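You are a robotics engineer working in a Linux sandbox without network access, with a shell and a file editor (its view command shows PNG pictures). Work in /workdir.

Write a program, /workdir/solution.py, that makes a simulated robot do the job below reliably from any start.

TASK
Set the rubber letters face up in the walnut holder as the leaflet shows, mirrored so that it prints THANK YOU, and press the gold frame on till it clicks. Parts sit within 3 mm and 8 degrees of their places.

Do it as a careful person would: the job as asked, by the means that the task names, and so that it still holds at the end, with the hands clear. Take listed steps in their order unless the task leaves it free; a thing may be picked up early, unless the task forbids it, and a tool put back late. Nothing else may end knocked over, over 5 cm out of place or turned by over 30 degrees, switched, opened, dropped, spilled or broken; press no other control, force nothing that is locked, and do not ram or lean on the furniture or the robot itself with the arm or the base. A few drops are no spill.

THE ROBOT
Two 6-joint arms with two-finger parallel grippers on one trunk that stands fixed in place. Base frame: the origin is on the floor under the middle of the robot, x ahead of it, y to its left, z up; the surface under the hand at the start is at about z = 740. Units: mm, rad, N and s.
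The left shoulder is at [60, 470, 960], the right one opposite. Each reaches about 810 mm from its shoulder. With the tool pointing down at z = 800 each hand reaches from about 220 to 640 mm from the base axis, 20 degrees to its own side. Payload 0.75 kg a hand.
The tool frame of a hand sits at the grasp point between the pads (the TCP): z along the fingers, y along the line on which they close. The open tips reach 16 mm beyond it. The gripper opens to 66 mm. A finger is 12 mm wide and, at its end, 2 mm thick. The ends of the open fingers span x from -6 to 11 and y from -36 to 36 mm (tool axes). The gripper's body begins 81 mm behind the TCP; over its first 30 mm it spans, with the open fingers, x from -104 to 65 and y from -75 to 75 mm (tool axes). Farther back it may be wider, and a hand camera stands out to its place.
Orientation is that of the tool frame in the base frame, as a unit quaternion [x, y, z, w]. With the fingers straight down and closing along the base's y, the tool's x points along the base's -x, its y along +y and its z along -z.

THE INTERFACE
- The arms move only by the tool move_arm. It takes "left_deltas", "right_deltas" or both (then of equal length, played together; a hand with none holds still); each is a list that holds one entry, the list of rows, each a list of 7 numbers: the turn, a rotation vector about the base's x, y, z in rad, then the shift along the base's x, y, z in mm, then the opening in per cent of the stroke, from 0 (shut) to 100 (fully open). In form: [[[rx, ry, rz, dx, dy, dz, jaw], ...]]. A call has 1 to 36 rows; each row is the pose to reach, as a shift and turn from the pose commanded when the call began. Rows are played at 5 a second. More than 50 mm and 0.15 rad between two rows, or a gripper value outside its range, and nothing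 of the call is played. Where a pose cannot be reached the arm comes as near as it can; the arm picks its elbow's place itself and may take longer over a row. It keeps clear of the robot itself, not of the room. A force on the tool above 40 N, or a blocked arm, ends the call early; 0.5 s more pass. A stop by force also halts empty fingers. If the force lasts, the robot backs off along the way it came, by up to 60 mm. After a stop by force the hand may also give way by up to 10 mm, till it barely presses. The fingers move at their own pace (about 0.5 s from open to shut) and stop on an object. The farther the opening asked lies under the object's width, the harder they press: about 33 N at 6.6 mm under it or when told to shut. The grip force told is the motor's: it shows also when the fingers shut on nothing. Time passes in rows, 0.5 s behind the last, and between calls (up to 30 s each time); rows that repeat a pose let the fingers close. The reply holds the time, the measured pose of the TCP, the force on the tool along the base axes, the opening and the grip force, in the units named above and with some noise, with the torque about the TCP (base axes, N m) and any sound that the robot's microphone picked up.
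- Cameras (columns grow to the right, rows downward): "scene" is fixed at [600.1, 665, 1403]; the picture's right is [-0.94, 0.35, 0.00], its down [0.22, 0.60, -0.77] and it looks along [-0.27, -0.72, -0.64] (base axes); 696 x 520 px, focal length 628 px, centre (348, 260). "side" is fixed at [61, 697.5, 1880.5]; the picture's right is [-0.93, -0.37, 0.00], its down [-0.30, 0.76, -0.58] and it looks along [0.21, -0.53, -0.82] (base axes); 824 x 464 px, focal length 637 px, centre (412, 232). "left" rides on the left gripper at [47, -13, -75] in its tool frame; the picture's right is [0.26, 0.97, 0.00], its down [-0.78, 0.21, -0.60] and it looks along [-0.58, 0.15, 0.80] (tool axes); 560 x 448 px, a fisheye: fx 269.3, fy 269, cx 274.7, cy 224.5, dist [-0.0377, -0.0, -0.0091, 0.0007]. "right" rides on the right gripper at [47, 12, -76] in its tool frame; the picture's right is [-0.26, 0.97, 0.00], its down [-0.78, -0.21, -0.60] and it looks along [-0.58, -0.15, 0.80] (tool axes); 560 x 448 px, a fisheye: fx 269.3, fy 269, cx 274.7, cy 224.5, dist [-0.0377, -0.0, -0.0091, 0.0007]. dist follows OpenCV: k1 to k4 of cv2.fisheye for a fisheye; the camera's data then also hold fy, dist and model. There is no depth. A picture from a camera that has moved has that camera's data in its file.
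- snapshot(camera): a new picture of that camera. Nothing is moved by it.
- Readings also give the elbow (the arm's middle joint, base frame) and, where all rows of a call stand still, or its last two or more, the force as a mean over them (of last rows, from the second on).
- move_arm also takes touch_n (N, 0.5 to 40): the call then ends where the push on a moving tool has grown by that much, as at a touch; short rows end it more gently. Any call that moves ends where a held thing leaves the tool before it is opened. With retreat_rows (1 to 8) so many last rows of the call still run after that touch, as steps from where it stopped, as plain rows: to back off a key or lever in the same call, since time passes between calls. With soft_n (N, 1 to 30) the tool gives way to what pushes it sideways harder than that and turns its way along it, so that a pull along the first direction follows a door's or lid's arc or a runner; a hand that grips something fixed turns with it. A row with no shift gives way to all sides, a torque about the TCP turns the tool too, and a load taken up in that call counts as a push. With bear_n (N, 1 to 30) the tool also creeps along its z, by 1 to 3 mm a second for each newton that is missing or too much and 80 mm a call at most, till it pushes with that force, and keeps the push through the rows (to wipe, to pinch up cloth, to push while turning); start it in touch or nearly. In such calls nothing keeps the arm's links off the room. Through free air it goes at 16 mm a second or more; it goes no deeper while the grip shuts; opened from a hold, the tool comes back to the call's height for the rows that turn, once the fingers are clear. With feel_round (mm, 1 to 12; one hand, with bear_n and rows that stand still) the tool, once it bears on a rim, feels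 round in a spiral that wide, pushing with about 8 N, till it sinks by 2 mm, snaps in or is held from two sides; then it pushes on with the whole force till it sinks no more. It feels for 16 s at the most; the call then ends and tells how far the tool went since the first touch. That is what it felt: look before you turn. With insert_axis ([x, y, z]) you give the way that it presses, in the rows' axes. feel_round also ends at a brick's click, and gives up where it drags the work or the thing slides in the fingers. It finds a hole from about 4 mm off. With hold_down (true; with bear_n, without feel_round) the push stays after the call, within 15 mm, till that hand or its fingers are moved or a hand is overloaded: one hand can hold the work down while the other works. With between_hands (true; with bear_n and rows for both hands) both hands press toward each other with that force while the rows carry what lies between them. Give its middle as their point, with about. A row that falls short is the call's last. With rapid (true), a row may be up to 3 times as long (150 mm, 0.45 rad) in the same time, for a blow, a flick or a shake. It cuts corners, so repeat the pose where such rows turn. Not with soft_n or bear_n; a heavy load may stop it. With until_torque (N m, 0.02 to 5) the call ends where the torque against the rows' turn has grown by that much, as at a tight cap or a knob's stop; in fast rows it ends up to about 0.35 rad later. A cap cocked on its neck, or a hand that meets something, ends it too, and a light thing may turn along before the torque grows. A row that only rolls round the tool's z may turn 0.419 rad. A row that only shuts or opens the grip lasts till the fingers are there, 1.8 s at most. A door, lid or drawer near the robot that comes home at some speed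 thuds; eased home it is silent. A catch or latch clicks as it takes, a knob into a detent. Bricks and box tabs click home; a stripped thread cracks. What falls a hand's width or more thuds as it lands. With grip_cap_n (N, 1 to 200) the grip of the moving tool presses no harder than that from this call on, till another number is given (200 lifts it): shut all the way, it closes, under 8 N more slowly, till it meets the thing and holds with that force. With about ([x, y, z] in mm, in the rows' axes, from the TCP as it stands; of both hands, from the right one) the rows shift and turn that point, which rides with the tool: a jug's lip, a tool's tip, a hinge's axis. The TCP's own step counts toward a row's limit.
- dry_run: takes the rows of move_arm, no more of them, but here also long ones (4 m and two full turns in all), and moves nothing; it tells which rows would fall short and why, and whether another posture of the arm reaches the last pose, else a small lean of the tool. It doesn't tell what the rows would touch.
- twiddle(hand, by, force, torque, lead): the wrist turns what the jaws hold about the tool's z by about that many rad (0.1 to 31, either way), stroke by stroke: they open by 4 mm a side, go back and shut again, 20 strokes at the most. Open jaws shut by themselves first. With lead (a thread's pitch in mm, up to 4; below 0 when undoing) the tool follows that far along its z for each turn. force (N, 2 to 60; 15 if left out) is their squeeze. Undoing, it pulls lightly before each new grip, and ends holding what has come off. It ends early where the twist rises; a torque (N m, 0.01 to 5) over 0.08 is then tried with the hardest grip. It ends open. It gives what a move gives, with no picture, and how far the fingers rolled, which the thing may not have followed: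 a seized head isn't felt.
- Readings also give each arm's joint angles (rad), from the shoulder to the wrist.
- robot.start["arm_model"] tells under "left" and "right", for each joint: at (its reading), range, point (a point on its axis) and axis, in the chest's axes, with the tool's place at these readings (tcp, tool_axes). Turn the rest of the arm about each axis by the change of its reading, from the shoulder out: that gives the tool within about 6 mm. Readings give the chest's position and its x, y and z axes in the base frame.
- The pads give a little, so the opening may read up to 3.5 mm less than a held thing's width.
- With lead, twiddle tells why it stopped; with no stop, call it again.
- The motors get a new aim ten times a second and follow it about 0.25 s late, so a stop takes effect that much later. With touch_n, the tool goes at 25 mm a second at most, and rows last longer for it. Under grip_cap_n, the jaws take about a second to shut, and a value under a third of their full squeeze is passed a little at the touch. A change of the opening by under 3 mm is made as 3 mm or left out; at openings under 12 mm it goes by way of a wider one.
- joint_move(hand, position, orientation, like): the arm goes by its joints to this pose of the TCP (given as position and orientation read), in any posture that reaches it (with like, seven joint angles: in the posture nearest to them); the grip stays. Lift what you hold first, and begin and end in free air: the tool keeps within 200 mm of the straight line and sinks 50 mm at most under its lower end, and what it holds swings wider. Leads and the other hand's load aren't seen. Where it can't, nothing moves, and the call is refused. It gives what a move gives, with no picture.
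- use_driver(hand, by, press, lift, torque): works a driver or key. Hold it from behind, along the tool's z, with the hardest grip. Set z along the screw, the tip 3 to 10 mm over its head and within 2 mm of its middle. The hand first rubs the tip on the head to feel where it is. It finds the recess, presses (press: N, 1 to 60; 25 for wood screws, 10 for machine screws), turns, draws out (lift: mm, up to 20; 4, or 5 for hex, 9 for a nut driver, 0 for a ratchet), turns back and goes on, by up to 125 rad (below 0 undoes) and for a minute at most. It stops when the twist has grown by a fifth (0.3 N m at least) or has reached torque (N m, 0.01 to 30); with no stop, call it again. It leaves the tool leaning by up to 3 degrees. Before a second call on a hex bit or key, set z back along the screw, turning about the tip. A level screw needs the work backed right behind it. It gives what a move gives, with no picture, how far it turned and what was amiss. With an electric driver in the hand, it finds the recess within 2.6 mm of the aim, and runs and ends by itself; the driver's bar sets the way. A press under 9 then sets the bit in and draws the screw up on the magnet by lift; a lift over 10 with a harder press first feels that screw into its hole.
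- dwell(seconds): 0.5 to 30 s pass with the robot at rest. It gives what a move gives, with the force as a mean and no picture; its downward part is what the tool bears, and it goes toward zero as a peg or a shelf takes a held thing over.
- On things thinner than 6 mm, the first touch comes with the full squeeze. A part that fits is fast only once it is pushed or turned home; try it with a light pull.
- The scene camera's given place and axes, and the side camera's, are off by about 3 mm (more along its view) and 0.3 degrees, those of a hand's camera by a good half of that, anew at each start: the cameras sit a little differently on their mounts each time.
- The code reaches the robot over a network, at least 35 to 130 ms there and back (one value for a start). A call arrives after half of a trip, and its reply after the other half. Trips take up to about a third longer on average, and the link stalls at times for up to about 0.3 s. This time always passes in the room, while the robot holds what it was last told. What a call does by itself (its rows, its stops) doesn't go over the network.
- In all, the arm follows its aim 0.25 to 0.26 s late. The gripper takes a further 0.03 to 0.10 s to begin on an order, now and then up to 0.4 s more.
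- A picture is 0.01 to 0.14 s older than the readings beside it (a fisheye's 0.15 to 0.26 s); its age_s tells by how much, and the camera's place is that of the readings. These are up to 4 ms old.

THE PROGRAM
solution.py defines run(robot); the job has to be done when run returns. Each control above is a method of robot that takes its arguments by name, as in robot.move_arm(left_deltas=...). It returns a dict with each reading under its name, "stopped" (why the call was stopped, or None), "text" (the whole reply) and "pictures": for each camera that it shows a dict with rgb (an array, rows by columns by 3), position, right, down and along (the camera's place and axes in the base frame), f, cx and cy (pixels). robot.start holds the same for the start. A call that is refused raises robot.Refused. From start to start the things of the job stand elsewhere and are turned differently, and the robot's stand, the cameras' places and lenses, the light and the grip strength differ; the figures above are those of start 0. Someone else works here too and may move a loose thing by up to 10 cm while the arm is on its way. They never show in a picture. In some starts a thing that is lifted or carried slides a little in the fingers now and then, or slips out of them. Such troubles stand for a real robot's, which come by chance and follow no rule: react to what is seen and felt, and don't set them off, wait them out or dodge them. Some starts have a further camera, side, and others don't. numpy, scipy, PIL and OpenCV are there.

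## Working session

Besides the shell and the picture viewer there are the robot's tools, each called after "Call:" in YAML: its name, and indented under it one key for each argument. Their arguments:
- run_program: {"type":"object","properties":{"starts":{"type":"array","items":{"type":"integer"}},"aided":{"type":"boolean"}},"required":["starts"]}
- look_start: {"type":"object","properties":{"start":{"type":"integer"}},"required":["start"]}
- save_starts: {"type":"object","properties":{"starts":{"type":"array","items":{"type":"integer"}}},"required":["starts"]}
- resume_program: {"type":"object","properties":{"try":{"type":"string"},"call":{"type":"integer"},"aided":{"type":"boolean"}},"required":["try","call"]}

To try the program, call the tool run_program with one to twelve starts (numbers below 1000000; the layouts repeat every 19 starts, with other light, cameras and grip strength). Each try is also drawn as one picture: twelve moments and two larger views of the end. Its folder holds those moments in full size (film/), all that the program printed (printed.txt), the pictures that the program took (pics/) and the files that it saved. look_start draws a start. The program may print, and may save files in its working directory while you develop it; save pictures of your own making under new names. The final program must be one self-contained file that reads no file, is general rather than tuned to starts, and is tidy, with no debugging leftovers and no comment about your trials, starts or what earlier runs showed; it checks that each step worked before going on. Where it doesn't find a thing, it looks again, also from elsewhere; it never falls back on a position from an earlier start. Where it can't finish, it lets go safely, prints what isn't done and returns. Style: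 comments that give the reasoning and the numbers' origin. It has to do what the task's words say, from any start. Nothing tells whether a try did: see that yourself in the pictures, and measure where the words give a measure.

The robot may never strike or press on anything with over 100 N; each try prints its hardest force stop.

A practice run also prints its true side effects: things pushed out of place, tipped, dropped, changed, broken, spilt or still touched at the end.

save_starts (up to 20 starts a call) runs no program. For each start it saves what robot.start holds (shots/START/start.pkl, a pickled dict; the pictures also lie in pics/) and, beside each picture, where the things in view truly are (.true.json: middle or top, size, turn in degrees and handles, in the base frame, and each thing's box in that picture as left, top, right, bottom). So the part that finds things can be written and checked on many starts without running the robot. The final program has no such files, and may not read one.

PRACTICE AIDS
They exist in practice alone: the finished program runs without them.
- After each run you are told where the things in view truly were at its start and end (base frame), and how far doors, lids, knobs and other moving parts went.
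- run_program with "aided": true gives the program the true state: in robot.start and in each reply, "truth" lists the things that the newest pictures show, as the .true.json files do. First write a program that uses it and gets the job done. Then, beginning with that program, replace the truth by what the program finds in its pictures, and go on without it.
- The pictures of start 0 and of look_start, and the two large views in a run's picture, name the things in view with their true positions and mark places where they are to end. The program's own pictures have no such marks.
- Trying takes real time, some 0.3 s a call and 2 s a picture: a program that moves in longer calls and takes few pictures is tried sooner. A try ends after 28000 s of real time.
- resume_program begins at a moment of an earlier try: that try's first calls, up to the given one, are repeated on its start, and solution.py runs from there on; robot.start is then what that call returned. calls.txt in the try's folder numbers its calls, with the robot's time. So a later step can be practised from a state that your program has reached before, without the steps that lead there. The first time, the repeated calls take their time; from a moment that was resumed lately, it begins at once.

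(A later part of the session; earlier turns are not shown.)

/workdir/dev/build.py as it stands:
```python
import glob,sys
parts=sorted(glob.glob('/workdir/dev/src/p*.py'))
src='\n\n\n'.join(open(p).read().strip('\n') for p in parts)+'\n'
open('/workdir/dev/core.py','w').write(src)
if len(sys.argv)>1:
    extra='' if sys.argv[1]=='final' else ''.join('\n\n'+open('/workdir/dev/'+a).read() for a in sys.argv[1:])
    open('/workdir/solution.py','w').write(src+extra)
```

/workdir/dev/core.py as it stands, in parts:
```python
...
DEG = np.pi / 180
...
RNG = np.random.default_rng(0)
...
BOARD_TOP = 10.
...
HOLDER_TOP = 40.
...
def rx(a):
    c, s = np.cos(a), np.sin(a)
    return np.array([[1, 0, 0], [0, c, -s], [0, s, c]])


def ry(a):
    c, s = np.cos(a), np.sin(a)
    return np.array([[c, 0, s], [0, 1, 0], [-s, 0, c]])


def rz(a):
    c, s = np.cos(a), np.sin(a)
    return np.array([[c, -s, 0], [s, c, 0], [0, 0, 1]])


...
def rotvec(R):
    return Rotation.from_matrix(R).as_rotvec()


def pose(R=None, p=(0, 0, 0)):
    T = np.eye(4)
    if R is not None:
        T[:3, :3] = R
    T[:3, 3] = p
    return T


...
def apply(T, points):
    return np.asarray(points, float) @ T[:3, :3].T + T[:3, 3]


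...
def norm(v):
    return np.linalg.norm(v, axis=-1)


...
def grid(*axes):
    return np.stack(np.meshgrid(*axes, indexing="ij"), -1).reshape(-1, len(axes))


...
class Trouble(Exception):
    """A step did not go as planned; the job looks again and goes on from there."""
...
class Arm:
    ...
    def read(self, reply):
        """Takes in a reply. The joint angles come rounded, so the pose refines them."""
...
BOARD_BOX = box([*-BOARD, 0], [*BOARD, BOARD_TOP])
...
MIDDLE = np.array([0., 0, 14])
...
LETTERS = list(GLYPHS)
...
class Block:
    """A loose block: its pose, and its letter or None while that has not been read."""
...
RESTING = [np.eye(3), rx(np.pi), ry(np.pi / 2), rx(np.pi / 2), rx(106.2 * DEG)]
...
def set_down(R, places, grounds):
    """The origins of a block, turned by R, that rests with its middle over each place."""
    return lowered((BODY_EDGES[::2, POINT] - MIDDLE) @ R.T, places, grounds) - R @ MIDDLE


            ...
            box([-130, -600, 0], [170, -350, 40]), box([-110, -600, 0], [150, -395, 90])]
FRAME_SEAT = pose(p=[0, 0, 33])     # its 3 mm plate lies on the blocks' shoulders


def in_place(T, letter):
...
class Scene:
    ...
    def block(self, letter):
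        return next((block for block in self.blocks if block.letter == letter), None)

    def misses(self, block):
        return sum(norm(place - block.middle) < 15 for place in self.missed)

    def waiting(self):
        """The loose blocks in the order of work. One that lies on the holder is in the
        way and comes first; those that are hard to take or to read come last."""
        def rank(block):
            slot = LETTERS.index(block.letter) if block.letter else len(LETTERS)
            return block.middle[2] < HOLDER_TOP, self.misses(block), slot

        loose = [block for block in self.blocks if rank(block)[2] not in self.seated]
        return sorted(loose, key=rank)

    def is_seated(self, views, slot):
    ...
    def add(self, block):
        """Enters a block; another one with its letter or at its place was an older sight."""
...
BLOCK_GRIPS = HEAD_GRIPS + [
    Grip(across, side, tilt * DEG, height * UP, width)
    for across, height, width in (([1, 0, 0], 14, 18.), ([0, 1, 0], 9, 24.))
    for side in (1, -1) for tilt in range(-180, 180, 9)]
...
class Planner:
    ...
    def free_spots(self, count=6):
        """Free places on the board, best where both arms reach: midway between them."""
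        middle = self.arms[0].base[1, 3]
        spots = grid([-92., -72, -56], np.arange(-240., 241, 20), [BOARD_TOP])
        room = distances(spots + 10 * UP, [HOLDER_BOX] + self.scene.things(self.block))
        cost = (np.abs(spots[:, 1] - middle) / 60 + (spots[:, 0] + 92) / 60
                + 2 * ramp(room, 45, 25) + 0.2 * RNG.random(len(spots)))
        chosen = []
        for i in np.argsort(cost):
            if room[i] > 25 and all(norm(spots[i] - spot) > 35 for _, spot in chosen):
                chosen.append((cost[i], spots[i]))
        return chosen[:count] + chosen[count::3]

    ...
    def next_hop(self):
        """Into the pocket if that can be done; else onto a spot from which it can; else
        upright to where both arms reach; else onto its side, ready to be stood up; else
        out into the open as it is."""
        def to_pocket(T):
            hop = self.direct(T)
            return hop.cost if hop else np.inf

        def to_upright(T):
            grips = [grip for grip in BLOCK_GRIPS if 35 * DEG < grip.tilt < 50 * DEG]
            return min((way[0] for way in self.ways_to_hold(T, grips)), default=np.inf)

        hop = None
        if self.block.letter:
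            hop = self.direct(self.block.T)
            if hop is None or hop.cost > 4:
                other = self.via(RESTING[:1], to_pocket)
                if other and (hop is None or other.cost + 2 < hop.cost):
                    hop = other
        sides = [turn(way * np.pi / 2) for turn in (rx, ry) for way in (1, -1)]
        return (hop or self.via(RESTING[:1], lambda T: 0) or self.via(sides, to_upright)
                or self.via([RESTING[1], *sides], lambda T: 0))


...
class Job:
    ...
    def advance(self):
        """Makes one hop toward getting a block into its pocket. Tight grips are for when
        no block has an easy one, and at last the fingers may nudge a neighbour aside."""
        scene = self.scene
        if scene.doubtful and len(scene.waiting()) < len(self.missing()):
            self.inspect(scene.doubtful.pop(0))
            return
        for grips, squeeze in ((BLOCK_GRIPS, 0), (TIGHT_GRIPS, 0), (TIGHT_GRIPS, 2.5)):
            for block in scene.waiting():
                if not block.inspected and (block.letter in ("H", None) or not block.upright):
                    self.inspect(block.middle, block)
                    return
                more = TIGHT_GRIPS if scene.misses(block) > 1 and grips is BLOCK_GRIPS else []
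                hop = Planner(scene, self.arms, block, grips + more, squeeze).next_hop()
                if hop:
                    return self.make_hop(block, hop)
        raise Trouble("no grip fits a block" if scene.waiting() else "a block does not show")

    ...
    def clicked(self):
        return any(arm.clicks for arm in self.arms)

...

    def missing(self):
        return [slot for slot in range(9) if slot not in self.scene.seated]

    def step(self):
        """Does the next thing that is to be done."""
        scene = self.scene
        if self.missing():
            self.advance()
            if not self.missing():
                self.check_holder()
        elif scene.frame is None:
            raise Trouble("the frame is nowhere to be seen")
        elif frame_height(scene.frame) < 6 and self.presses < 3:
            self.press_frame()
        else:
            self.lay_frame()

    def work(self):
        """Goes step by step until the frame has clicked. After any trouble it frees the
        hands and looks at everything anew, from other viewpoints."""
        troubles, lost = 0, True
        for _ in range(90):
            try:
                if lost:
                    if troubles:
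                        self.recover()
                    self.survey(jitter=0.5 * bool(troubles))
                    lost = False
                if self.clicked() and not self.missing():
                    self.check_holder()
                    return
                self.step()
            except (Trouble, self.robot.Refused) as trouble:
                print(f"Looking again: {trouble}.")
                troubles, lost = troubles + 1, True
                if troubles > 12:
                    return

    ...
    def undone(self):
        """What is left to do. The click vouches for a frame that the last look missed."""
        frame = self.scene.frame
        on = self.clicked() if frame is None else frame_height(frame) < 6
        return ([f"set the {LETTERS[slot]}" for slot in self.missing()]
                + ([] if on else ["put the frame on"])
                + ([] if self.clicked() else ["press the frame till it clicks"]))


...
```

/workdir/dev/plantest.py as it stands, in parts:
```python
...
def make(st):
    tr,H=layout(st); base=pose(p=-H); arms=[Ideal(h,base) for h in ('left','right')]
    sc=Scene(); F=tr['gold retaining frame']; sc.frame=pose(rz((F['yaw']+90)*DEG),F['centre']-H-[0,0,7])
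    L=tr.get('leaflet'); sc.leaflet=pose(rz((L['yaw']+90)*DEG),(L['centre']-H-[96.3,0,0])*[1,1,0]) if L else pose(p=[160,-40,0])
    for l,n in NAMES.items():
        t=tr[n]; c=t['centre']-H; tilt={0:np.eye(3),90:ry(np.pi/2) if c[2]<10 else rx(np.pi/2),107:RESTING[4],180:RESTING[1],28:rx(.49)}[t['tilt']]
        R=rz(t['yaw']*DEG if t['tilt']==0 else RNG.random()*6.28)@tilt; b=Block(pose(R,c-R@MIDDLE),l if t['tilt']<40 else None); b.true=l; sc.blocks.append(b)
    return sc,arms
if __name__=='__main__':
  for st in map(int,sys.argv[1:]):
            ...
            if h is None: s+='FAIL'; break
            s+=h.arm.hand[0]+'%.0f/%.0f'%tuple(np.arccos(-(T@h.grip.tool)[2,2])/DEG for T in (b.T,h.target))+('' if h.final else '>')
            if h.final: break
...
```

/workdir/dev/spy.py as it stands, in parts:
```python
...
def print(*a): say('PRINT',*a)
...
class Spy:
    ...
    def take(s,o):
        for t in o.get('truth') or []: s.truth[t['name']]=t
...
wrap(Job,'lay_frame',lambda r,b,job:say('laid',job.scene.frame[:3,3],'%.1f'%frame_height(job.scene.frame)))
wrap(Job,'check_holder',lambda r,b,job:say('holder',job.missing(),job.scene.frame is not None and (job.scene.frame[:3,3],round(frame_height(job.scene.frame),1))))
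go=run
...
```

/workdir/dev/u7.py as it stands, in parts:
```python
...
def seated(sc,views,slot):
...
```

```bash
cd /workdir; sed -n 1078,1105p solution.py; sed -n 1185,1408p solution.py; sed -n 656,760p solution.py
```

```text
def mirrored(half):
    return half + [[-x, y] for x, y in half[::-1]]


# The faces in the leaflet's order from right to left, traced from close pictures:
# polygons that run anticlockwise round the black.
GLYPHS = {
    "T": [mirrored([[1.5, -6.3], [1.5, 3.95], [5.45, 3.95], [5.45, 6.3]])],
    "H": [mirrored([[2.5, -0.8], [2.5, -6.3], [5.45, -6.3], [5.45, 6.3], [2.5, 6.3],
                    [2.5, 1.6]])],
    "A": [mirrored([[2.25, -3.1], [3.3, -6.3], [6.2, -6.3], [1.5, 6.3]]),
          [[0, 2.6], [1.3, -0.8], [-1.3, -0.8]]],
    "N": [[[-5.4, -6.3], [-2.3, -6.3], [2.75, 1.7], [2.75, -6.3], [5.4, -6.3], [5.4, 6.3],
           [2.3, 6.3], [-2.75, -1.7], [-2.75, 6.3], [-5.4, 6.3]]],
    "K": [[[5.35, -6.3], [5.35, 6.3], [2.5, 6.3], [2.5, 1.3], [-2.7, 6.3], [-6, 6.3],
           [-0.8, 0.8], [-6.4, -6.3], [-3.1, -6.3], [1.1, -1], [2.5, -2.2], [2.5, -6.3]]],
    "leaf": [[[-3.1, 6.3], [-5.1, 2.8], [-4.9, 1.4], [-6.6, -0.2], [-4.8, -2.8], [-4.5, -4.1],
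              [-0.8, -4.9], [-0.4, -7.7], [0.6, -7.7], [0.6, -4.2], [1.5, -3.5], [4.6, -2.7],
              [6.4, 1.7], [4.7, 2.3], [4.6, 3.8], [3, 5.5], [0.7, 4.5], [-0.5, 5.6]]],
    "Y": [mirrored([[1.5, -6.3], [1.5, -0.9], [5.8, 6.3], [2.7, 6.3], [0.1, 1.7]])],
    "O": [arc(6.5, 6.5, 0, 345), arc(3.45, 4.1, 345, 0)],
    "U": [arc(5.55, 5.2, 180, 360, -1.2) + [[5.55, 6.3], [2.75, 6.3]]
          + arc(2.75, 2.75, 360, 180, -1.2) + [[-2.75, 6.3], [-5.55, 6.3]]],
}
LETTERS = list(GLYPHS)
EITHER_WAY = ("N", "O")             # the same after a half turn



REGION = np.array([[-208, -376], [205, 320]])   # the free table round the board


def sharpness(view, points):
    """Pixels per mm at the points."""
    return view.lens.f[0] / norm(points - view.eye)


def pale_spots(views, grounds, blockers):
    """Places 11 mm above the ground that have a block's colour from all sides, while
    their surroundings have not, with that contrast; the clearest first."""
    xs, ys = np.arange(-232, 230, 3.), np.arange(-400, 345, 3.)
    points = grid(xs, ys, [0.])
    points[:, 2] = ground_at(points, grounds) + 11
    total, weight = np.zeros((2, len(points)))
    for view in views:
        seen = view.sees(points) & ~hidden(points, view.eye, blockers)
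        trust = seen * np.minimum(sharpness(view, points), 1.5) ** 2
        total += trust * np.log(0.15 + 0.85 * sample(blur(view.pale, 1.5), view.project(points)))
        weight += trust
    pale = np.float32(np.exp((total - 0.5) / (weight + 0.25))).reshape(len(xs), len(ys))
    pale = blur(pale, 1.5)
    # Against the palest pair of opposite neighbours 22 mm off, a long edge shows none.
    pairs = [(np.roll(pale, way, (0, 1)) + np.roll(pale, np.negative(way), (0, 1))) / 2
             for way in ((7, 0), (7, 3), (5, 5), (3, 7), (0, 7), (-3, 7), (-5, 5), (-7, 3))]
    contrast = (pale - np.max(pairs, 0)).ravel()
    contrast[(points[:, :2] < REGION[0]).any(1) | (points[:, :2] > REGION[1]).any(1)] = 0
    spots = []
    while contrast.max() > 0.12 and len(spots) < 16:
        spots.append((points[contrast.argmax()], contrast.max()))
        contrast[norm(points[:, :2] - spots[-1][0][:2]) < 19] = 0
    return spots


def best_views(views, point, blockers):
    """The three sharpest of the views that show the whole of a block at this point."""
    round_it = point + grid([-9, 9], [-9, 9], [-4, 12])
    views = [view for view in views if view.sees(round_it).all()
             and not hidden(round_it[1::2], view.eye, blockers).any()]
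    return sorted(views, key=lambda view: -sharpness(view, point))[:3]


@functools.lru_cache(None)
def glyph_picture(letter):
    """The middle 17 mm of a face at 2 pixels per mm, x down and y across."""
    fine = np.full((136, 136), 255, np.uint8)
    cv2.fillPoly(fine, [np.int32(np.round((np.array(polygon)[:, ::-1] + 8.5) * 128 - 8))
                        for polygon in GLYPHS[letter]], 0, shift=4)
    return blur(np.float32(cv2.resize(fine, (34, 34), interpolation=cv2.INTER_AREA)), 1.3)


def read_face(views, T, yaws, slack):
    """Which letter lies on top of a block near pose T, within `slack` mm and turned by
    one of the yaws: the correlation with the pictures, the letter and its pose."""
    steps = np.arange(-8.25 - slack, 8.3 + slack, 0.5)
    face = grid(steps, steps, [BLOCK_TOP - 0.5]).reshape(len(steps), len(steps), 3)
    top = apply(T, BLOCK_TOP * UP)
    trust = np.array([(sharpness(view, top) * unit(view.eye - top) @ T[:3, 2]) ** 2
                      for view in views])
    best = (0., None, T)
    for yaw in yaws:
        turned = T @ pose(rz(yaw))
        patches = [sample(view.rgb, view.project(apply(turned, face))).mean(-1) for view in views]
        for letter in LETTERS:
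            match = sum(w * cv2.matchTemplate(patch, glyph_picture(letter), cv2.TM_CCOEFF_NORMED)
                        for w, patch in zip(trust / trust.sum(), patches))
            if match.max() > best[0]:
                shift = np.array(np.unravel_index(match.argmax(), match.shape)) / 2 - slack
                best = (match.max(), letter, turned @ pose(p=[*shift, 0]))
    return best


def fit_block(views, T, letter, blockers, cov, reaches=(4, 3, 2, 2)):
    return refine(views, lambda T, eye: block_outline(T, eye, letter, blockers),
                  T, T, apply(T, MIDDLE), cov, reaches)


def right_way_up(views, T, letter):
    """An H differs from its half turn only by its bar, 0.4 mm above its stems' middle."""
    if letter != "H":
        return T
    ys, height = np.arange(-8, 8.1, 0.25), 0
    for view in views:
        for sign, xs in ((1, [-1, 0, 1]), (-1, [-4.5, -4, -3.5, 3.5, 4, 4.5])):
            strip = apply(T, grid(xs, ys, [BLOCK_TOP - 0.7])).reshape(len(xs), -1, 3)
            grey = sample(view.rgb, view.project(strip)).mean((0, 2))
            dark = ramp(grey - grey.min(), 0.7 * np.ptp(grey) + 1e-6, 0.3 * np.ptp(grey))
            height += sign * (dark @ ys) / dark.sum()
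    return T if height > 0 else T @ HALF_TURN


def levels(point, grounds):
    """The heights on which a block near this point may rest, a pocket's floor included."""
    heights = set(ground_at(point + grid([-8, 8], [-8, 8], [0]), grounds))
    return heights | {HOLDER_TOP - POCKET_DEPTH} if HOLDER_TOP in heights else heights


class Block:
    """A loose block: its pose, and its letter or None while that has not been read."""

    def __init__(self, T, letter):
        self.T, self.letter = T, letter
        self.upright = T[2, 2] > 0.98
        self.inspected = False      # from close by

    @property
    def middle(self):
        return apply(self.T, MIDDLE)


def find_upright(views, point, grounds, blockers):
    """The block that stands face up near the point, if one does. The right letter
    correlates by about 0.9, anything else by 0.7 at the most."""
    match, letter, T = max((read_face(views, pose(p=[*point[:2], z]), np.arange(36) * 10 * DEG, 7)
                            for z in levels(point, grounds)), key=lambda found: found[0])
    if match < 0.8:
        return None
    turns = range(0, 180, 15) if letter == "O" else (0,)    # only its foot tells an O's turn
    fit = max((fit_block(views, T @ pose(rz(turn * DEG)), letter, blockers,
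                         spread([2, 2, 1], [1, 1, 6])) for turn in turns), key=lambda f: f.share)
    return Block(right_way_up(views, fit.T, letter), letter) if fit.share > 0.5 else None


# How a block can rest on the level: on its foot, its letter, a flat side, a stepped
# side, and that side's two edges (16 degrees on). Against something else, it leans anyhow.
RESTING = [np.eye(3), rx(np.pi), ry(np.pi / 2), rx(np.pi / 2), rx(106.2 * DEG)]
LEANING = [turn(a * DEG) for turn in (rx, ry) for a in (25, 60, 125, 155)] + [
    rx(a * DEG) @ rz(b * DEG) for a in (30, 70, 110, 150) for b in (45, 135)]


def set_down(R, places, grounds):
    """The origins of a block, turned by R, that rests with its middle over each place."""
    return lowered((BODY_EDGES[::2, POINT] - MIDDLE) @ R.T, places, grounds) - R @ MIDDLE


def silhouette_score(views, T, places, blockers, blur_mm):
    """How well a block's silhouette meets the border of the pale, for each origin."""
    total = weight = 0
    for view in views:
        outline = block_outline(T, view.eye, None, blockers)
        outline = outline[outline[:, WEIGHT] == 1]
        outline[:, KIND] = PALE
        sigma = float(np.ceil(blur_mm * sharpness(view, T[:3, 3])))
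        if len(outline):
            total += agreement(view, outline, T[:3, :3], places, sigma)
            weight += len(outline) * min(sharpness(view, T[:3, 3]), 1)
    return total / (weight + 10) + np.zeros(len(places))


def face_darkness(views, T):
    """How much darker the darkest third of the letter's face is than its brightest,
    in the view that faces it best; None if none does."""
    top = apply(T, BLOCK_TOP * UP)
    view = max(views, key=lambda view: unit(view.eye - top) @ T[:3, 2])
    if unit(view.eye - top) @ T[:3, 2] < 0.3:
        return None
    face = apply(T, grid(np.arange(-6.5, 7), np.arange(-6.5, 7), [BLOCK_TOP - 0.5]))
    return np.ptp(np.percentile(sample(view.log, view.project(face)).mean(-1), (15, 85)))


def judge(views, T, blockers):
    """How well a block with this pose explains the views: 0.9 or more if it is right,
    under 0.6 on bare ground. Each view may be a millimetre off, so the outline settles
    in each by itself."""
    score = 0
    for view in views:
        fit = fit_block([view], T, None, blockers, spread(0.8, 0.7), (4, 2, 2))
        score += fit.share + silhouette_score([view], fit.T, fit.T[None, :3, 3], blockers, 0.5)[0]
    darkness = face_darkness(views, T)      # a letter makes about 1.2, a bare face 0.1
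    return score / len(views) + (0 if darkness is None else 0.3 * ramp(darkness, 0.3, 0.8) - 0.15)


def toppled(point, blockers):
    """The poses of a block that has toppled in a free pocket near the point. Across the
    holder it leans on the rim by 37 degrees, along it on its neighbour by 27."""
    leans = [(ry(way * 37 * DEG), [2 * way, 0, 6]) for way in (1, -1)]
    leans += [(rx(way * 27 * DEG), [0, -2 * way, 10]) for way in (1, -1)]
    free = [place for place in map(pocket_place, range(9))
            if norm(place - point) < 28 and distances(place[None] + 8 * UP, blockers)[0] > 0]
    return [pose(R, place + middle - R @ MIDDLE) for place in free for lean, middle in leans
            for R in (lean @ rz(np.pi / 2), lean @ rz(-np.pi / 2))]


def guess_poses(views, point, tilts, grounds, blockers):
    """For each of these tilts and each yaw, the likeliest pose near the point; best first."""
    places, guesses = point + grid(np.arange(-14, 15, 3.5), np.arange(-14, 15, 3.5), [0]), []
    for R in (rz(yaw * DEG) @ tilt for tilt in tilts for yaw in range(0, 360, 15)):
        origins = set_down(R, places, grounds)
        score = silhouette_score(views, pose(R, np.median(origins, 0)), origins, blockers, 1.4)
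        guesses.append((score.max(), pose(R, origins[score.argmax()])))
    return [T for _, T in sorted(guesses, key=lambda guess: -guess[0])]


def find_lying(views, point, grounds, blockers, hints):
    """The block that lies anyhow near the point, and how well it fits. The hints are
    poses to try too. As long as a block shows but no pose is right, the search widens."""
    level, loose = spread([2, 2, 0.7], [1.5, 1.5, 8]), spread(2, 12)
    searches = [(hints + toppled(point, blockers), spread(2, 5), 0.),
                (guess_poses(views, point, RESTING, grounds, blockers), level, 0.08),
                (guess_poses(views, point, LEANING, grounds, blockers), loose, 0.)]
    if HOLDER_TOP in levels(point, grounds):        # it may have sunk into a pocket
        floors = [BOARD_BOX, box([*-HOLDER, 0], [*HOLDER, HOLDER_TOP - POCKET_DEPTH])]
        searches.append((guess_poses(views, point, RESTING + LEANING, floors, blockers), loose, 0.))
    found = []
    for first in range(0, 60, 10):
        for guesses, cov, bonus in searches:
            for T in guesses[first:first + 10]:
                T = fit_block(views, T, None, blockers, cov, (6, 4, 3, 2, 2)).T
                found.append((judge(views, T, blockers) + bonus, T))
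        score, T = max(found, key=lambda pair: pair[0])
        if not 0.6 < score < 1:
            break
    facing = [view for view in views if unit(view.eye - T[:3, 3]) @ T[:3, 2] > 0.55]
    if facing:
        match, letter, read = read_face(facing, T, (0, np.pi), 2)
        if match > 0.8:
            T = fit_block(views, T @ pose(inv(T)[:3, :3] @ read[:3, :3]), letter, blockers,
                          spread(1.5, 3)).T
            return Block(right_way_up(facing, T, letter), letter if T[2, 2] > 0.5 else None), score
    return Block(T, None), score


# ---------------------------------------------------------------- what is where
class Trouble(Exception):
    """A step did not go as planned; the job looks again and goes on from there."""


def snapshot(robot, camera):
    return robot.snapshot(camera=camera)["pictures"][camera]


class Arm:
    """One arm. It learns from its camera where its hand truly is, and aims its
    joints beyond their goals by their friction, so that they come to rest on them."""

    def __init__(self, robot, hand, base):
        self.robot, self.hand = robot, hand
        self.begin_learning(base)
        self.aim = None
        self.jaw = STROKE
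        self.clicks = 0                 # how many this arm's moves have caused
        self.read(robot.start)
        self.raised = self.q
        if self.width < STROKE - 2:
            self.set_jaw(STROKE)
        self.mount = self.find_mount(snapshot(robot, hand))

    # ------------------------------------------------------------ where the hand is

    def begin_learning(self, base):
        """Starts from the bare readings, with the robot's base at this pose."""
        self.base = base
        self.errors, self.error_cov = ERROR_MEAN.copy(), np.diag(ERROR_SIZE ** 2)
        self.sightings = []
        self.rest = np.zeros(6)         # the step that the last picture added to the model

    def read(self, reply):
        """Takes in a reply. The joint angles come rounded, so the pose refines them."""
        hand = self.hand
        self.reply, self.width = reply, reply[hand + "_width"]
        self.clicks += bool(re.search("heard.*(snap|click)", reply["text"]))
        told = pose(Rotation.from_quat(reply[hand + "_orientation"]).as_matrix(),
                    reply[hand + "_position"])
        q = np.delete(reply[hand + "_joint angles"], 2) * SENSE[hand]
        T, points, axes = chain(hand, q)
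        weight = np.r_[14, 14, 14, 1400, 1400, 1400]       # one over each reading's noise
        A = jacobian(points, axes, T[:3, 3]) * weight[:, None]
        miss = step_between(T, told, T[:3, 3]) * weight
        self.q = q + np.linalg.solve(A.T @ A + 1000 ** 2 * np.eye(6), A.T @ miss)

    def find_mount(self, picture):
        """The camera's pose in the tool frame, set right by the fingers that it sees."""
        given = inv(chain(self.hand, self.q)[0]) @ camera_pose(picture)
        view, outline, cov = View(picture, given), finger_outline(self.width), spread(1.6, 0.2)
        fits = [fit_outline(view, lambda T, eye: outline, np.eye(4), view.eye, cov, (5, 3, 2))
                for _ in range(3)]
        return inv(max(fits, key=lambda fit: fit.share).T) @ given

    def model(self, q):
        """The tool's pose at the readings q, and its derivative by the errors."""
        errors, load = self.errors, gravity(self.hand, q)
        T, points, axes = chain(self.hand, q + errors[:6] + np.r_[0, errors[6:10], 0] * load)
        J = jacobian(points, axes, T[:3, 3])
        J = np.c_[J, J[:, 1:5] * load[1:5], np.eye(6, 3), np.kron(np.eye(2), T[:3, :3])]
        T = self.base @ shifted(T, errors[10:13]) @ pose(rot(errors[16:]), errors[13:16])
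        return T, np.kron(np.eye(2), self.base[:3, :3]) @ J

    @property
    def tool(self):
        T = self.model(self.q)[0]
        return moved(T, self.rest, T[:3, 3])

    def joints(self, tool):
        """The readings at which the tool truly has this pose."""
        errors = self.errors
        T = moved(tool, -self.rest, tool[:3, 3])
        T = inv(self.base) @ T @ inv(pose(rot(errors[16:]), errors[13:16]))
        q = joints_for(self.hand, shifted(T, -errors[10:13])) - errors[:6]
        return q - np.r_[0, errors[6:10], 0] * gravity(self.hand, q)

    def reaches(self, tool, spare=0.):
        q = self.joints(tool)
        in_range = ((q > LOWEST + spare) & (q < HIGHEST - spare)).all()
        return in_range and gap_to_bar(self.hand, q) > 0

    def doubt(self):
        """Covariance of the tool's pose, about the TCP."""
        J = self.model(self.q)[1]
        return J @ self.error_cov @ J.T + 2 * UNMODELLED

    def learn(self, tool, info):
        """Adds a sighting of the tool's true pose and fits the errors to all of them
        anew, robustly, so that a picture that was misread does no lasting harm."""
        self.sightings.append((self.q, tool, np.linalg.solve(np.eye(6) + info @ UNMODELLED, info)))
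        for turn in range(4 if len(self.sightings) < 8 else 2):
            H = np.diag(ERROR_SIZE ** -2)
            pull = H @ (ERROR_MEAN - self.errors)
            for q, seen, weight in self.sightings:
                T, J = self.model(q)
                miss = step_between(T, seen, T[:3, 3])
                if len(self.sightings) >= 8 or turn > 1:
                    weight = weight / (1 + miss @ weight @ miss / 12)
                H, pull = H + J.T @ weight @ J, pull + J.T @ weight @ miss
            self.error_cov = np.linalg.inv(H)
            self.errors = self.errors + self.error_cov @ pull
        self.correct(tool)

    def correct(self, tool):
```

```bash
cd /workdir/dev; cp -r src src_035; python3 - <<'E'
def sub(path, old, new, count=1):
    s=open(path).read(); assert s.count(old)==count,(path,old,s.count(old)); open(path,'w').write(s.replace(old,new))

sub('src/p8_scene.py','''    def waiting(self):
        """The loose blocks in the order of work. One that lies on the holder is in the
        way and comes first; those that are hard to take or to read come last."""
        def rank(block):
            slot = LETTERS.index(block.letter) if block.letter else len(LETTERS)
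            return block.middle[2] < HOLDER_TOP, self.misses(block), slot

        loose = [block for block in self.blocks if rank(block)[2] not in self.seated]
        return sorted(loose, key=rank)
''','''    def missing(self):
        """The letters still to be set, in the leaflet's order."""
        return [letter for slot, letter in enumerate(LETTERS) if slot not in self.seated]

    @property
    def due(self):
        """The only letter that may go in now: the leaflet has them set from right to left."""
        return next(iter(self.missing()), None)

    def loose(self):
        return [block for block in self.blocks if block.letter in (*self.missing(), None)]

    def waiting(self):
        """The blocks to work on: any that is in the way on the holder, and then the letter
        that is due or, till that is found, those not yet read. Of these, the one that was
        handled last comes first, unless it is hard to take."""
        wanted = self.due if self.block(self.due) else None
        return sorted((block for block in self.loose()[::-1]
                       if block.middle[2] > HOLDER_TOP or block.letter == wanted),
                      key=lambda block: (block.middle[2] < HOLDER_TOP, self.misses(block)))

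    def crowding(self):
        """The other blocks that may be in the fingers' way to those; the nearest first."""
        def gap(block):
            return min((norm(block.middle - other.middle) for other in waiting), default=np.inf)

        waiting = self.waiting()
        return sorted((block for block in self.loose()
                       if block not in waiting and gap(block) < ELBOW_ROOM), key=gap)
''')
sub('src/p8_scene.py','''FRAME_SEAT = pose(p=[0, 0, 33])     # its 3 mm plate lies on the blocks' shoulders
''','''FRAME_SEAT = pose(p=[0, 0, 33])     # its 3 mm plate lies on the blocks' shoulders
ELBOW_ROOM = 55.                    # two half blocks, 30 mm, and an open finger between them
''')

sub('src/p9_plan.py','''        """Free places on the board, best where both arms reach: midway between them."""
        middle = self.arms[0].base[1, 3]
        spots = grid([-92., -72, -56], np.arange(-240., 241, 20), [BOARD_TOP])
''','''        """Free places on the board, best where both arms reach: midway between them.
        None crowds a block that is waiting."""
        middle = self.arms[0].base[1, 3]
        spots = grid([-92., -72, -56], np.arange(-240., 241, 20), [BOARD_TOP])
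        for other in self.scene.waiting():
            if other is not self.block:
                spots = spots[norm(spots - other.middle) > ELBOW_ROOM + 10]
''')
sub('src/p9_plan.py','''        """Into the pocket if that can be done; else onto a spot from which it can; else
        upright to where both arms reach; else onto its side, ready to be stood up; else
        out into the open as it is."""''','''        """If it is due, into its pocket, or onto a spot from which it gets there; else
        upright to where both arms reach; else onto its side, ready to be stood up; else
        out into the open as it is."""''')
sub('src/p9_plan.py','''        if self.block.letter:
            hop = self.direct''','''        if self.block.letter == self.scene.due:
            hop = self.direct''')

sub('src/pa_job.py','''        """Makes one hop toward getting a block into its pocket. Tight grips are for when
        no block has an easy one, and at last the fingers may nudge a neighbour aside."""
        scene = self.scene
        if scene.doubtful and len(scene.waiting()) < len(self.missing()):''','''        """Makes one hop toward getting the letter that is due into its pocket. If no easy
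        grip fits, its neighbours are taken aside. Tight grips are for when that does not
        help, and at last the fingers may nudge a neighbour away."""
        scene = self.scene
        if scene.doubtful and len(scene.loose()) < len(scene.missing()):''')
sub('src/pa_job.py','''            for block in scene.waiting():
''','''            for block in scene.waiting() + scene.crowding():
''')
sub('src/pa_job.py','''        raise Trouble("no grip fits a block" if scene.waiting() else "a block does not show")''',
'''        raise Trouble("no grip fits a block" if scene.waiting() else f"{scene.due} does not show")''')
sub('src/pa_job.py','''    def missing(self):
        return [slot for slot in range(9) if slot not in self.scene.seated]

''','')
sub('src/pa_job.py','''        if self.missing():
            self.advance()
            if not self.missing():''','''        if scene.missing():
            self.advance()
            if not scene.missing():''')
sub('src/pa_job.py','if self.clicked() and not self.missing():','if self.clicked() and not self.scene.missing():')
sub('src/pa_job.py','[f"set the {LETTERS[slot]}" for slot in self.missing()]','[f"set the {letter}" for letter in self.scene.missing()]')
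sub('spy.py',"job.missing()","job.scene.missing()")
E
grep -n "missing()" src/*.py; python3 build.py; cat lay.py; nproc
cat > plantest2.py <<'E'
# plays Job.advance on ideal arms with ideal execution
from plantest import *
import core
from multiprocessing import Pool
class Sim(Job):
    def __init__(s,st):
        s.scene,s.arms=make(st); s.s=''; s.order=[]; s.hops=0
        for b in s.scene.blocks: b.inspected=True
    def make_hop(s,b,h):
        sc=s.scene; s.hops+=1
        tag=('!' if b not in sc.waiting() else '')+('#' if h.grip not in BLOCK_GRIPS else '')
        s.s+=f' {tag}{b.true}'+('' if b.letter else '?')+':'+h.arm.hand[0]+'%.0f/%.0f'%tuple(np.arccos(-(T@h.grip.tool)[2,2])/DEG for T in (b.T,h.target))+('' if h.final else '>')
        sc.blocks.remove(b)
        if h.final: sc.seated.add(LETTERS.index(b.true)); s.order.append(b.true); return
        R=min((rz(y*DEG)@t for t in (*RESTING[:4],rx(-np.pi/2),ry(-np.pi/2)) for y in range(0,360,30)),key=lambda R:norm(rotvec(R.T@h.target[:3,:3])))
        n=Block(pose(R,set_down(R,apply(h.target,MIDDLE)[None],[BOARD_BOX])[0]),b.true if R[2,2]>.9 else None); n.true=b.true; n.inspected=True; sc.blocks.append(n)
def one(k):
    st=k%19; RNG.bit_generator.state=np.random.default_rng(k).bit_generator.state
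    j=Sim(st); t0=time.time()
    try:
        while j.scene.missing() and j.hops<30: j.advance()
    except Trouble as e: j.s+=f' TROUBLE {e}'
    return f"{k} L{st} {'ok' if j.order==LETTERS else 'BAD'} hops {j.hops} {time.time()-t0:.0f}s"+j.s
if __name__=='__main__':
    with Pool(int(sys.argv[3])) as p:
        for r in p.imap(one,range(int(sys.argv[1]),int(sys.argv[2]))): print(r,flush=True)
E
OMP_NUM_THREADS=1 OPENBLAS_NUM_THREADS=1 timeout 550 python3 plantest2.py 0 38 $(nproc)
```

```text
src/p8_scene.py:81:        return next(iter(self.missing()), None)
src/p8_scene.py:84:        return [block for block in self.blocks if block.letter in (*self.missing(), None)]
src/pa_job.py:384:        if scene.doubtful and len(scene.loose()) < len(scene.missing()):
src/pa_job.py:503:        if scene.missing():
src/pa_job.py:505:            if not scene.missing():
src/pa_job.py:525:                if self.clicked() and not self.scene.missing():
src/pa_job.py:547:        return ([f"set the {letter}" for letter in self.scene.missing()]
from data import *
import json
NAMES=dict(zip(LETTERS,['letter t block','letter h block','letter a block','letter n block','letter k block','maple leaf block','letter y block','letter o block','letter u block']))
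def layout(st):
    tr={}
    for f in glob.glob(f'/workdir/shots/{st}/pics/*.true.json'):
        for t in json.load(open(f))['things']: tr[t['name']]=t
    H=np.array(tr['walnut stamp holder']['centre'])*[1,1,0]+[0,0,740]
    return tr,H
if __name__=='__main__':
    im=np.full((2*480,2*860,3),255,np.uint8)
    P=lambda x,y:(int(2*(430-y)),int(2*(240-x)))
    cv2.rectangle(im,P(120,270),P(-120,-270),(0,150,200),1); cv2.rectangle(im,P(22,112),P(-22,-112),(0,50,100),1);cv2.rectangle(im,P(110,115),P(60,-115),(0,200,200),1)
    for st in range(19):
        tr,H=layout(st); s=''
        for l,n in NAMES.items():
            if n not in tr: s+=f' MISSING {l}'; continue
            t=tr[n]; c=t['centre']-H
            col=(0,0,0) if t['tilt']==0 else (0,0,255)
            cv2.circle(im,P(*c[:2]),14,col,1); cv2.putText(im,f'{st}{l[0]}',np.add(P(*c[:2]),[-12,4]),0,.4,col)
            if t['tilt']: s+=f" {l}{c.astype(int).tolist()}t{t['tilt']}"
        F=tr['gold retaining frame']; L=tr.get('leaflet')
        print(st,H[:2].astype(int),'F',(F['centre']-H)[:2].astype(int),int(F['yaw']+90),'L',L and ((L['centre']-H)[:2]-[96,0]).astype(int),L and int(L['yaw']+90),s)
    cv2.imwrite('/tmp/t.png',im)
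2
0 L0 ok hops 11 3s A?:r36/45> #T?:l30/42> T:r0/0 H:r0/0 A:r8/8 N:l8/8 K:r16/16 leaf:l8/8 Y:l8/8 O:r40/40 U:l8/8
1 L1 ok hops 13 7s U?:l9/9> U?:l42/39> T?:l0/0> T?:l42/39> T:r16/16 H:r0/0 A:r8/8 N:r0/0 K:r0/0 leaf:r0/0 Y:l16/16 O:r8/8 U:l0/0
2 L2 ok hops 11 5s T:l10/18> T:r8/8 H:r8/8 A:r8/8 N:r32/32 K:r0/0 leaf:r0/0 Y:r16/16 #O?:r30/51> O:r0/0 U:l16/16
3 L3 ok hops 12 5s T:l24/24 H?:r0/0> H?:r27/54> H:l16/16 A:r8/8 N:l8/8 K:r16/16 #leaf?:l30/51> leaf:l0/0 Y:l0/0 O:r40/40 U:l0/0
4 L4 ok hops 11 4s T:l0/0> T:r0/0 H:r8/8 A:r0/0 N?:l27/54> N:r0/0 K:r0/0 leaf:l16/16 Y:l16/16 O:r8/8 U:l0/0
5 L5 ok hops 13 7s T:l8/8> T:r0/0 H:r0/0 A:r8/8 N:l16/16> N:r8/8 K:r0/0 leaf:l32/32 Y:r16/16 O:r0/0 U?:l9/9> U?:l45/36> U:r0/0
6 L6 ok hops 12 7s T:l24/24 H:r0/0 A:r8/8 N:l8/8 K?:r45/36> K?:r45/36> K:l0/0 leaf:l0/0 Y:l0/0 O:r0/0> O:l0/0 U:l8/8
7 L7 ok hops 11 4s T:l16/16 H:r0/0 A?:r0/0> A?:r42/39> A:r0/0 N:l8/8 K:r8/8 leaf:l8/8 Y:l0/0 O:r24/24 U:l0/0
8 L8 ok hops 13 7s T:r0/0 H:r0/0 A:r8/8 N:r8/8 leaf?:l16/0> leaf?:l36/45> K?:r45/36> K:r0/0 leaf:r0/0 Y:l0/0> Y:r8/8 O:r8/8 U:l24/24
9 L9 ok hops 11 4s T:l0/0> T:r0/0 H:r0/0 A:r0/0 N?:l45/36> N:r8/8 K:r0/0 leaf:r0/0 Y:r8/8 O:r8/8 U:l8/8
10 L10 ok hops 13 6s T:l0/0> T:r0/0 U?:l0/0> U?:l50/31> #H?:r30/51> H:r0/0 A:r0/0 N:l16/16 K:r8/8 leaf:l8/8 Y:l0/0 O:r24/24 U:l0/0
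11 L11 ok hops 11 4s T:l16/16 H?:r9/9> H?:r36/36> H:l8/8 A:r8/8 N:l0/0 K:r8/8 leaf:l0/0 Y:l0/0 O:r24/24 U:l0/0
12 L12 ok hops 10 4s T:l8/8> T:r0/0 H:r0/0 A:r0/0 N:r0/0 K:r0/0 leaf:l16/16 Y:l16/16 O:r8/8 U:l0/0
13 L13 ok hops 11 4s T?:l0/0> T?:l45/36> T:r8/8 H:r0/0 A:r8/8 N:l16/16 K:r8/8 leaf:l8/8 Y:l0/0 O:r16/16 U:l0/0
14 L14 ok hops 13 6s K?:r36/36> !N:l0/0> #T?:l15/15> T?:r42/39> T:r0/0 H:r0/0 A:r8/8 N:l8/8 K:l0/0 leaf:l8/8 Y:l0/0 O:r40/40 U:l0/0
15 L15 ok hops 11 5s T:l24/24 H:r0/0 A:r8/8 N:l8/8 K:r9/9> K:l0/0 leaf:l0/0 Y:l0/0 O:r0/0> O:l0/0 U:l8/8
16 L16 ok hops 14 7s A?:r18/54> H?:r36/36> T?:l27/54> T:l8/8> T:r16/16 H:r8/8 A:r8/8 N:r24/24 K:r16/16 leaf:l16/16 Y:r0/0> Y:l8/8 O:r32/32 U:l0/0
17 L17 ok hops 12 5s T:l0/0> T:r0/0 H:r0/0 A:r29/8 N?:l27/54> N:r16/16 K:r16/16 leaf:l9/9> leaf:l16/16 Y:l16/16 O:r32/32 U:l0/0
18 L18 ok hops 13 6s T:r16/16 H:r0/0 A?:r45/36> A:r8/8 N:l0/0> N:r0/0 K:r8/8 leaf:l24/24> leaf:r0/0 Y:l8/8> Y:r8/8 O:r8/8 U:l24/24
19 L0 ok hops 12 4s A?:r36/36> T?:l27/27> T?:r42/39> T:r0/0 H:r8/8 A:r8/8 N:l8/8 K:r16/16 leaf:l8/8 Y:l0/0 O:r40/40 U:l0/0
20 L1 ok hops 12 5s U?:l27/54> T?:l9/9> T?:l42/39> T:r16/16 H:r8/8 A:r0/0 N:r0/0 K:r0/0 leaf:r0/0 Y:l16/16 O:r8/8 U:l8/8
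21 L2 ok hops 12 4s T:l10/18> T:r0/0 H:r0/0 A:r0/0 N:r32/32 K:r0/0 leaf:r0/0 Y:r16/16 O?:r0/0> O?:l42/39> O:r0/0 U:l16/16
22 L3 ok hops 12 4s T:l24/24 leaf?:l9/9> leaf?:l42/39> H?:r18/54> H:r0/0 A:r8/8 N:l8/8 K:r16/16 leaf:l0/0 Y:l0/0 O:r40/40 U:l0/0
23 L4 ok hops 11 5s T:l0/0> T:r8/8 H:r0/0 A:r0/0 N?:l36/45> N:r0/0 K:r8/8 leaf:l16/16 Y:l16/16 O:r8/8 U:l0/0
24 L5 ok hops 12 5s T:l8/8> T:r8/8 H:r0/0 A:r0/0 N:l16/16> N:r0/0 K:r0/0 leaf:l32/32 Y:r16/16 O:r8/8 U?:l36/45> U:r0/0
25 L6 ok hops 12 7s T:l24/24 H:r0/0 A:r8/8 N:l8/8 K?:r45/36> K?:r45/36> K:l8/8 leaf:l0/0 Y:l0/0 O:r0/0> O:l0/0 U:l8/8
26 L7 ok hops 10 3s T:l16/16 H:r0/0 A?:r18/54> A:r0/0 N:l8/8 K:r8/8 leaf:l8/8 Y:l0/0 O:r24/24 U:l0/0
27 L8 ok hops 14 8s T:r0/0 H:r8/8 A:r8/8 N:r0/0 leaf?:l16/0> leaf?:l36/45> K?:r9/9> K?:r42/39> K:r16/16 leaf:r0/0 Y:l0/0> Y:r8/8 O:r8/8 U:l24/24
28 L9 ok hops 11 4s T:l0/0> T:r0/0 H:r0/0 A:r8/8 N?:l36/45> N:r8/8 K:r0/0 leaf:r0/0 Y:r8/8 O:r8/8 U:l8/8
29 L10 ok hops 13 7s T:l0/0> T:r8/8 U?:l0/0> U?:r54/27> #H?:r30/51> H:r8/8 A:r0/0 N:l16/16 K:r8/8 leaf:l8/8 Y:l0/0 O:r24/24 U:l0/0
30 L11 ok hops 10 3s T:l16/16 H?:r42/39> H:r0/0 A:r8/8 N:l8/8 K:r8/8 leaf:l0/0 Y:l0/0 O:r24/24 U:l0/0
31 L12 ok hops 10 4s T:l9/9> T:r0/0 H:r0/0 A:r0/0 N:r0/0 K:r0/0 leaf:l16/16 Y:l16/16 O:r8/8 U:l8/8
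32 L13 ok hops 10 3s T?:l18/54> T:r8/8 H:r8/8 A:r8/8 N:l16/16 K:r8/8 leaf:l8/8 Y:l0/0 O:r16/16 U:l0/0
33 L14 ok hops 13 5s K?:r0/0> K?:r42/39> T?:l18/18> T?:l42/39> T:r8/8 H:r8/8 A:r8/8 N:l8/8 K:l0/0 leaf:l8/8 Y:l0/0 O:r40/40 U:l8/8
34 L15 ok hops 11 5s T:l24/24 H:r0/0 A:r8/8 N:l8/8 K:r8/8> K:l0/0 leaf:l0/0 Y:l8/8 O:r0/0> O:l0/0 U:l0/0
35 L16 ok hops 14 6s A?:r27/54> H?:r36/36> T?:l18/54> T:l0/0> T:r8/8 H:r8/8 A:r8/8 N:r24/24 K:r16/16 leaf:l16/16 Y:r0/0> Y:l16/16 O:r32/32 U:l0/0
36 L17 ok hops 13 6s T:l0/0> T:r8/8 H:r8/8 A:r10/18> A:r8/8 N?:l18/54> N:r8/8 K:r16/16 leaf:l9/9> leaf:l16/16 Y:l16/16 O:r32/32 U:l0/0
37 L18 ok hops 14 8s T:r16/16 H:r0/0 A?:r9/9> A?:r36/45> A:r0/0 N:l0/0> N:r0/0 K:r0/0 leaf:l24/24> leaf:r0/0 Y:l9/9> Y:r8/8 O:r8/8 U:l24/24
```

```bash
cd /workdir/dev; awk 'length>100{print FILENAME": "FNR}' src/*.py; python3 build.py spy.py; python3 -c "import ast;ast.parse(open('/workdir/solution.py').read())"
```

```text
(no output)
```

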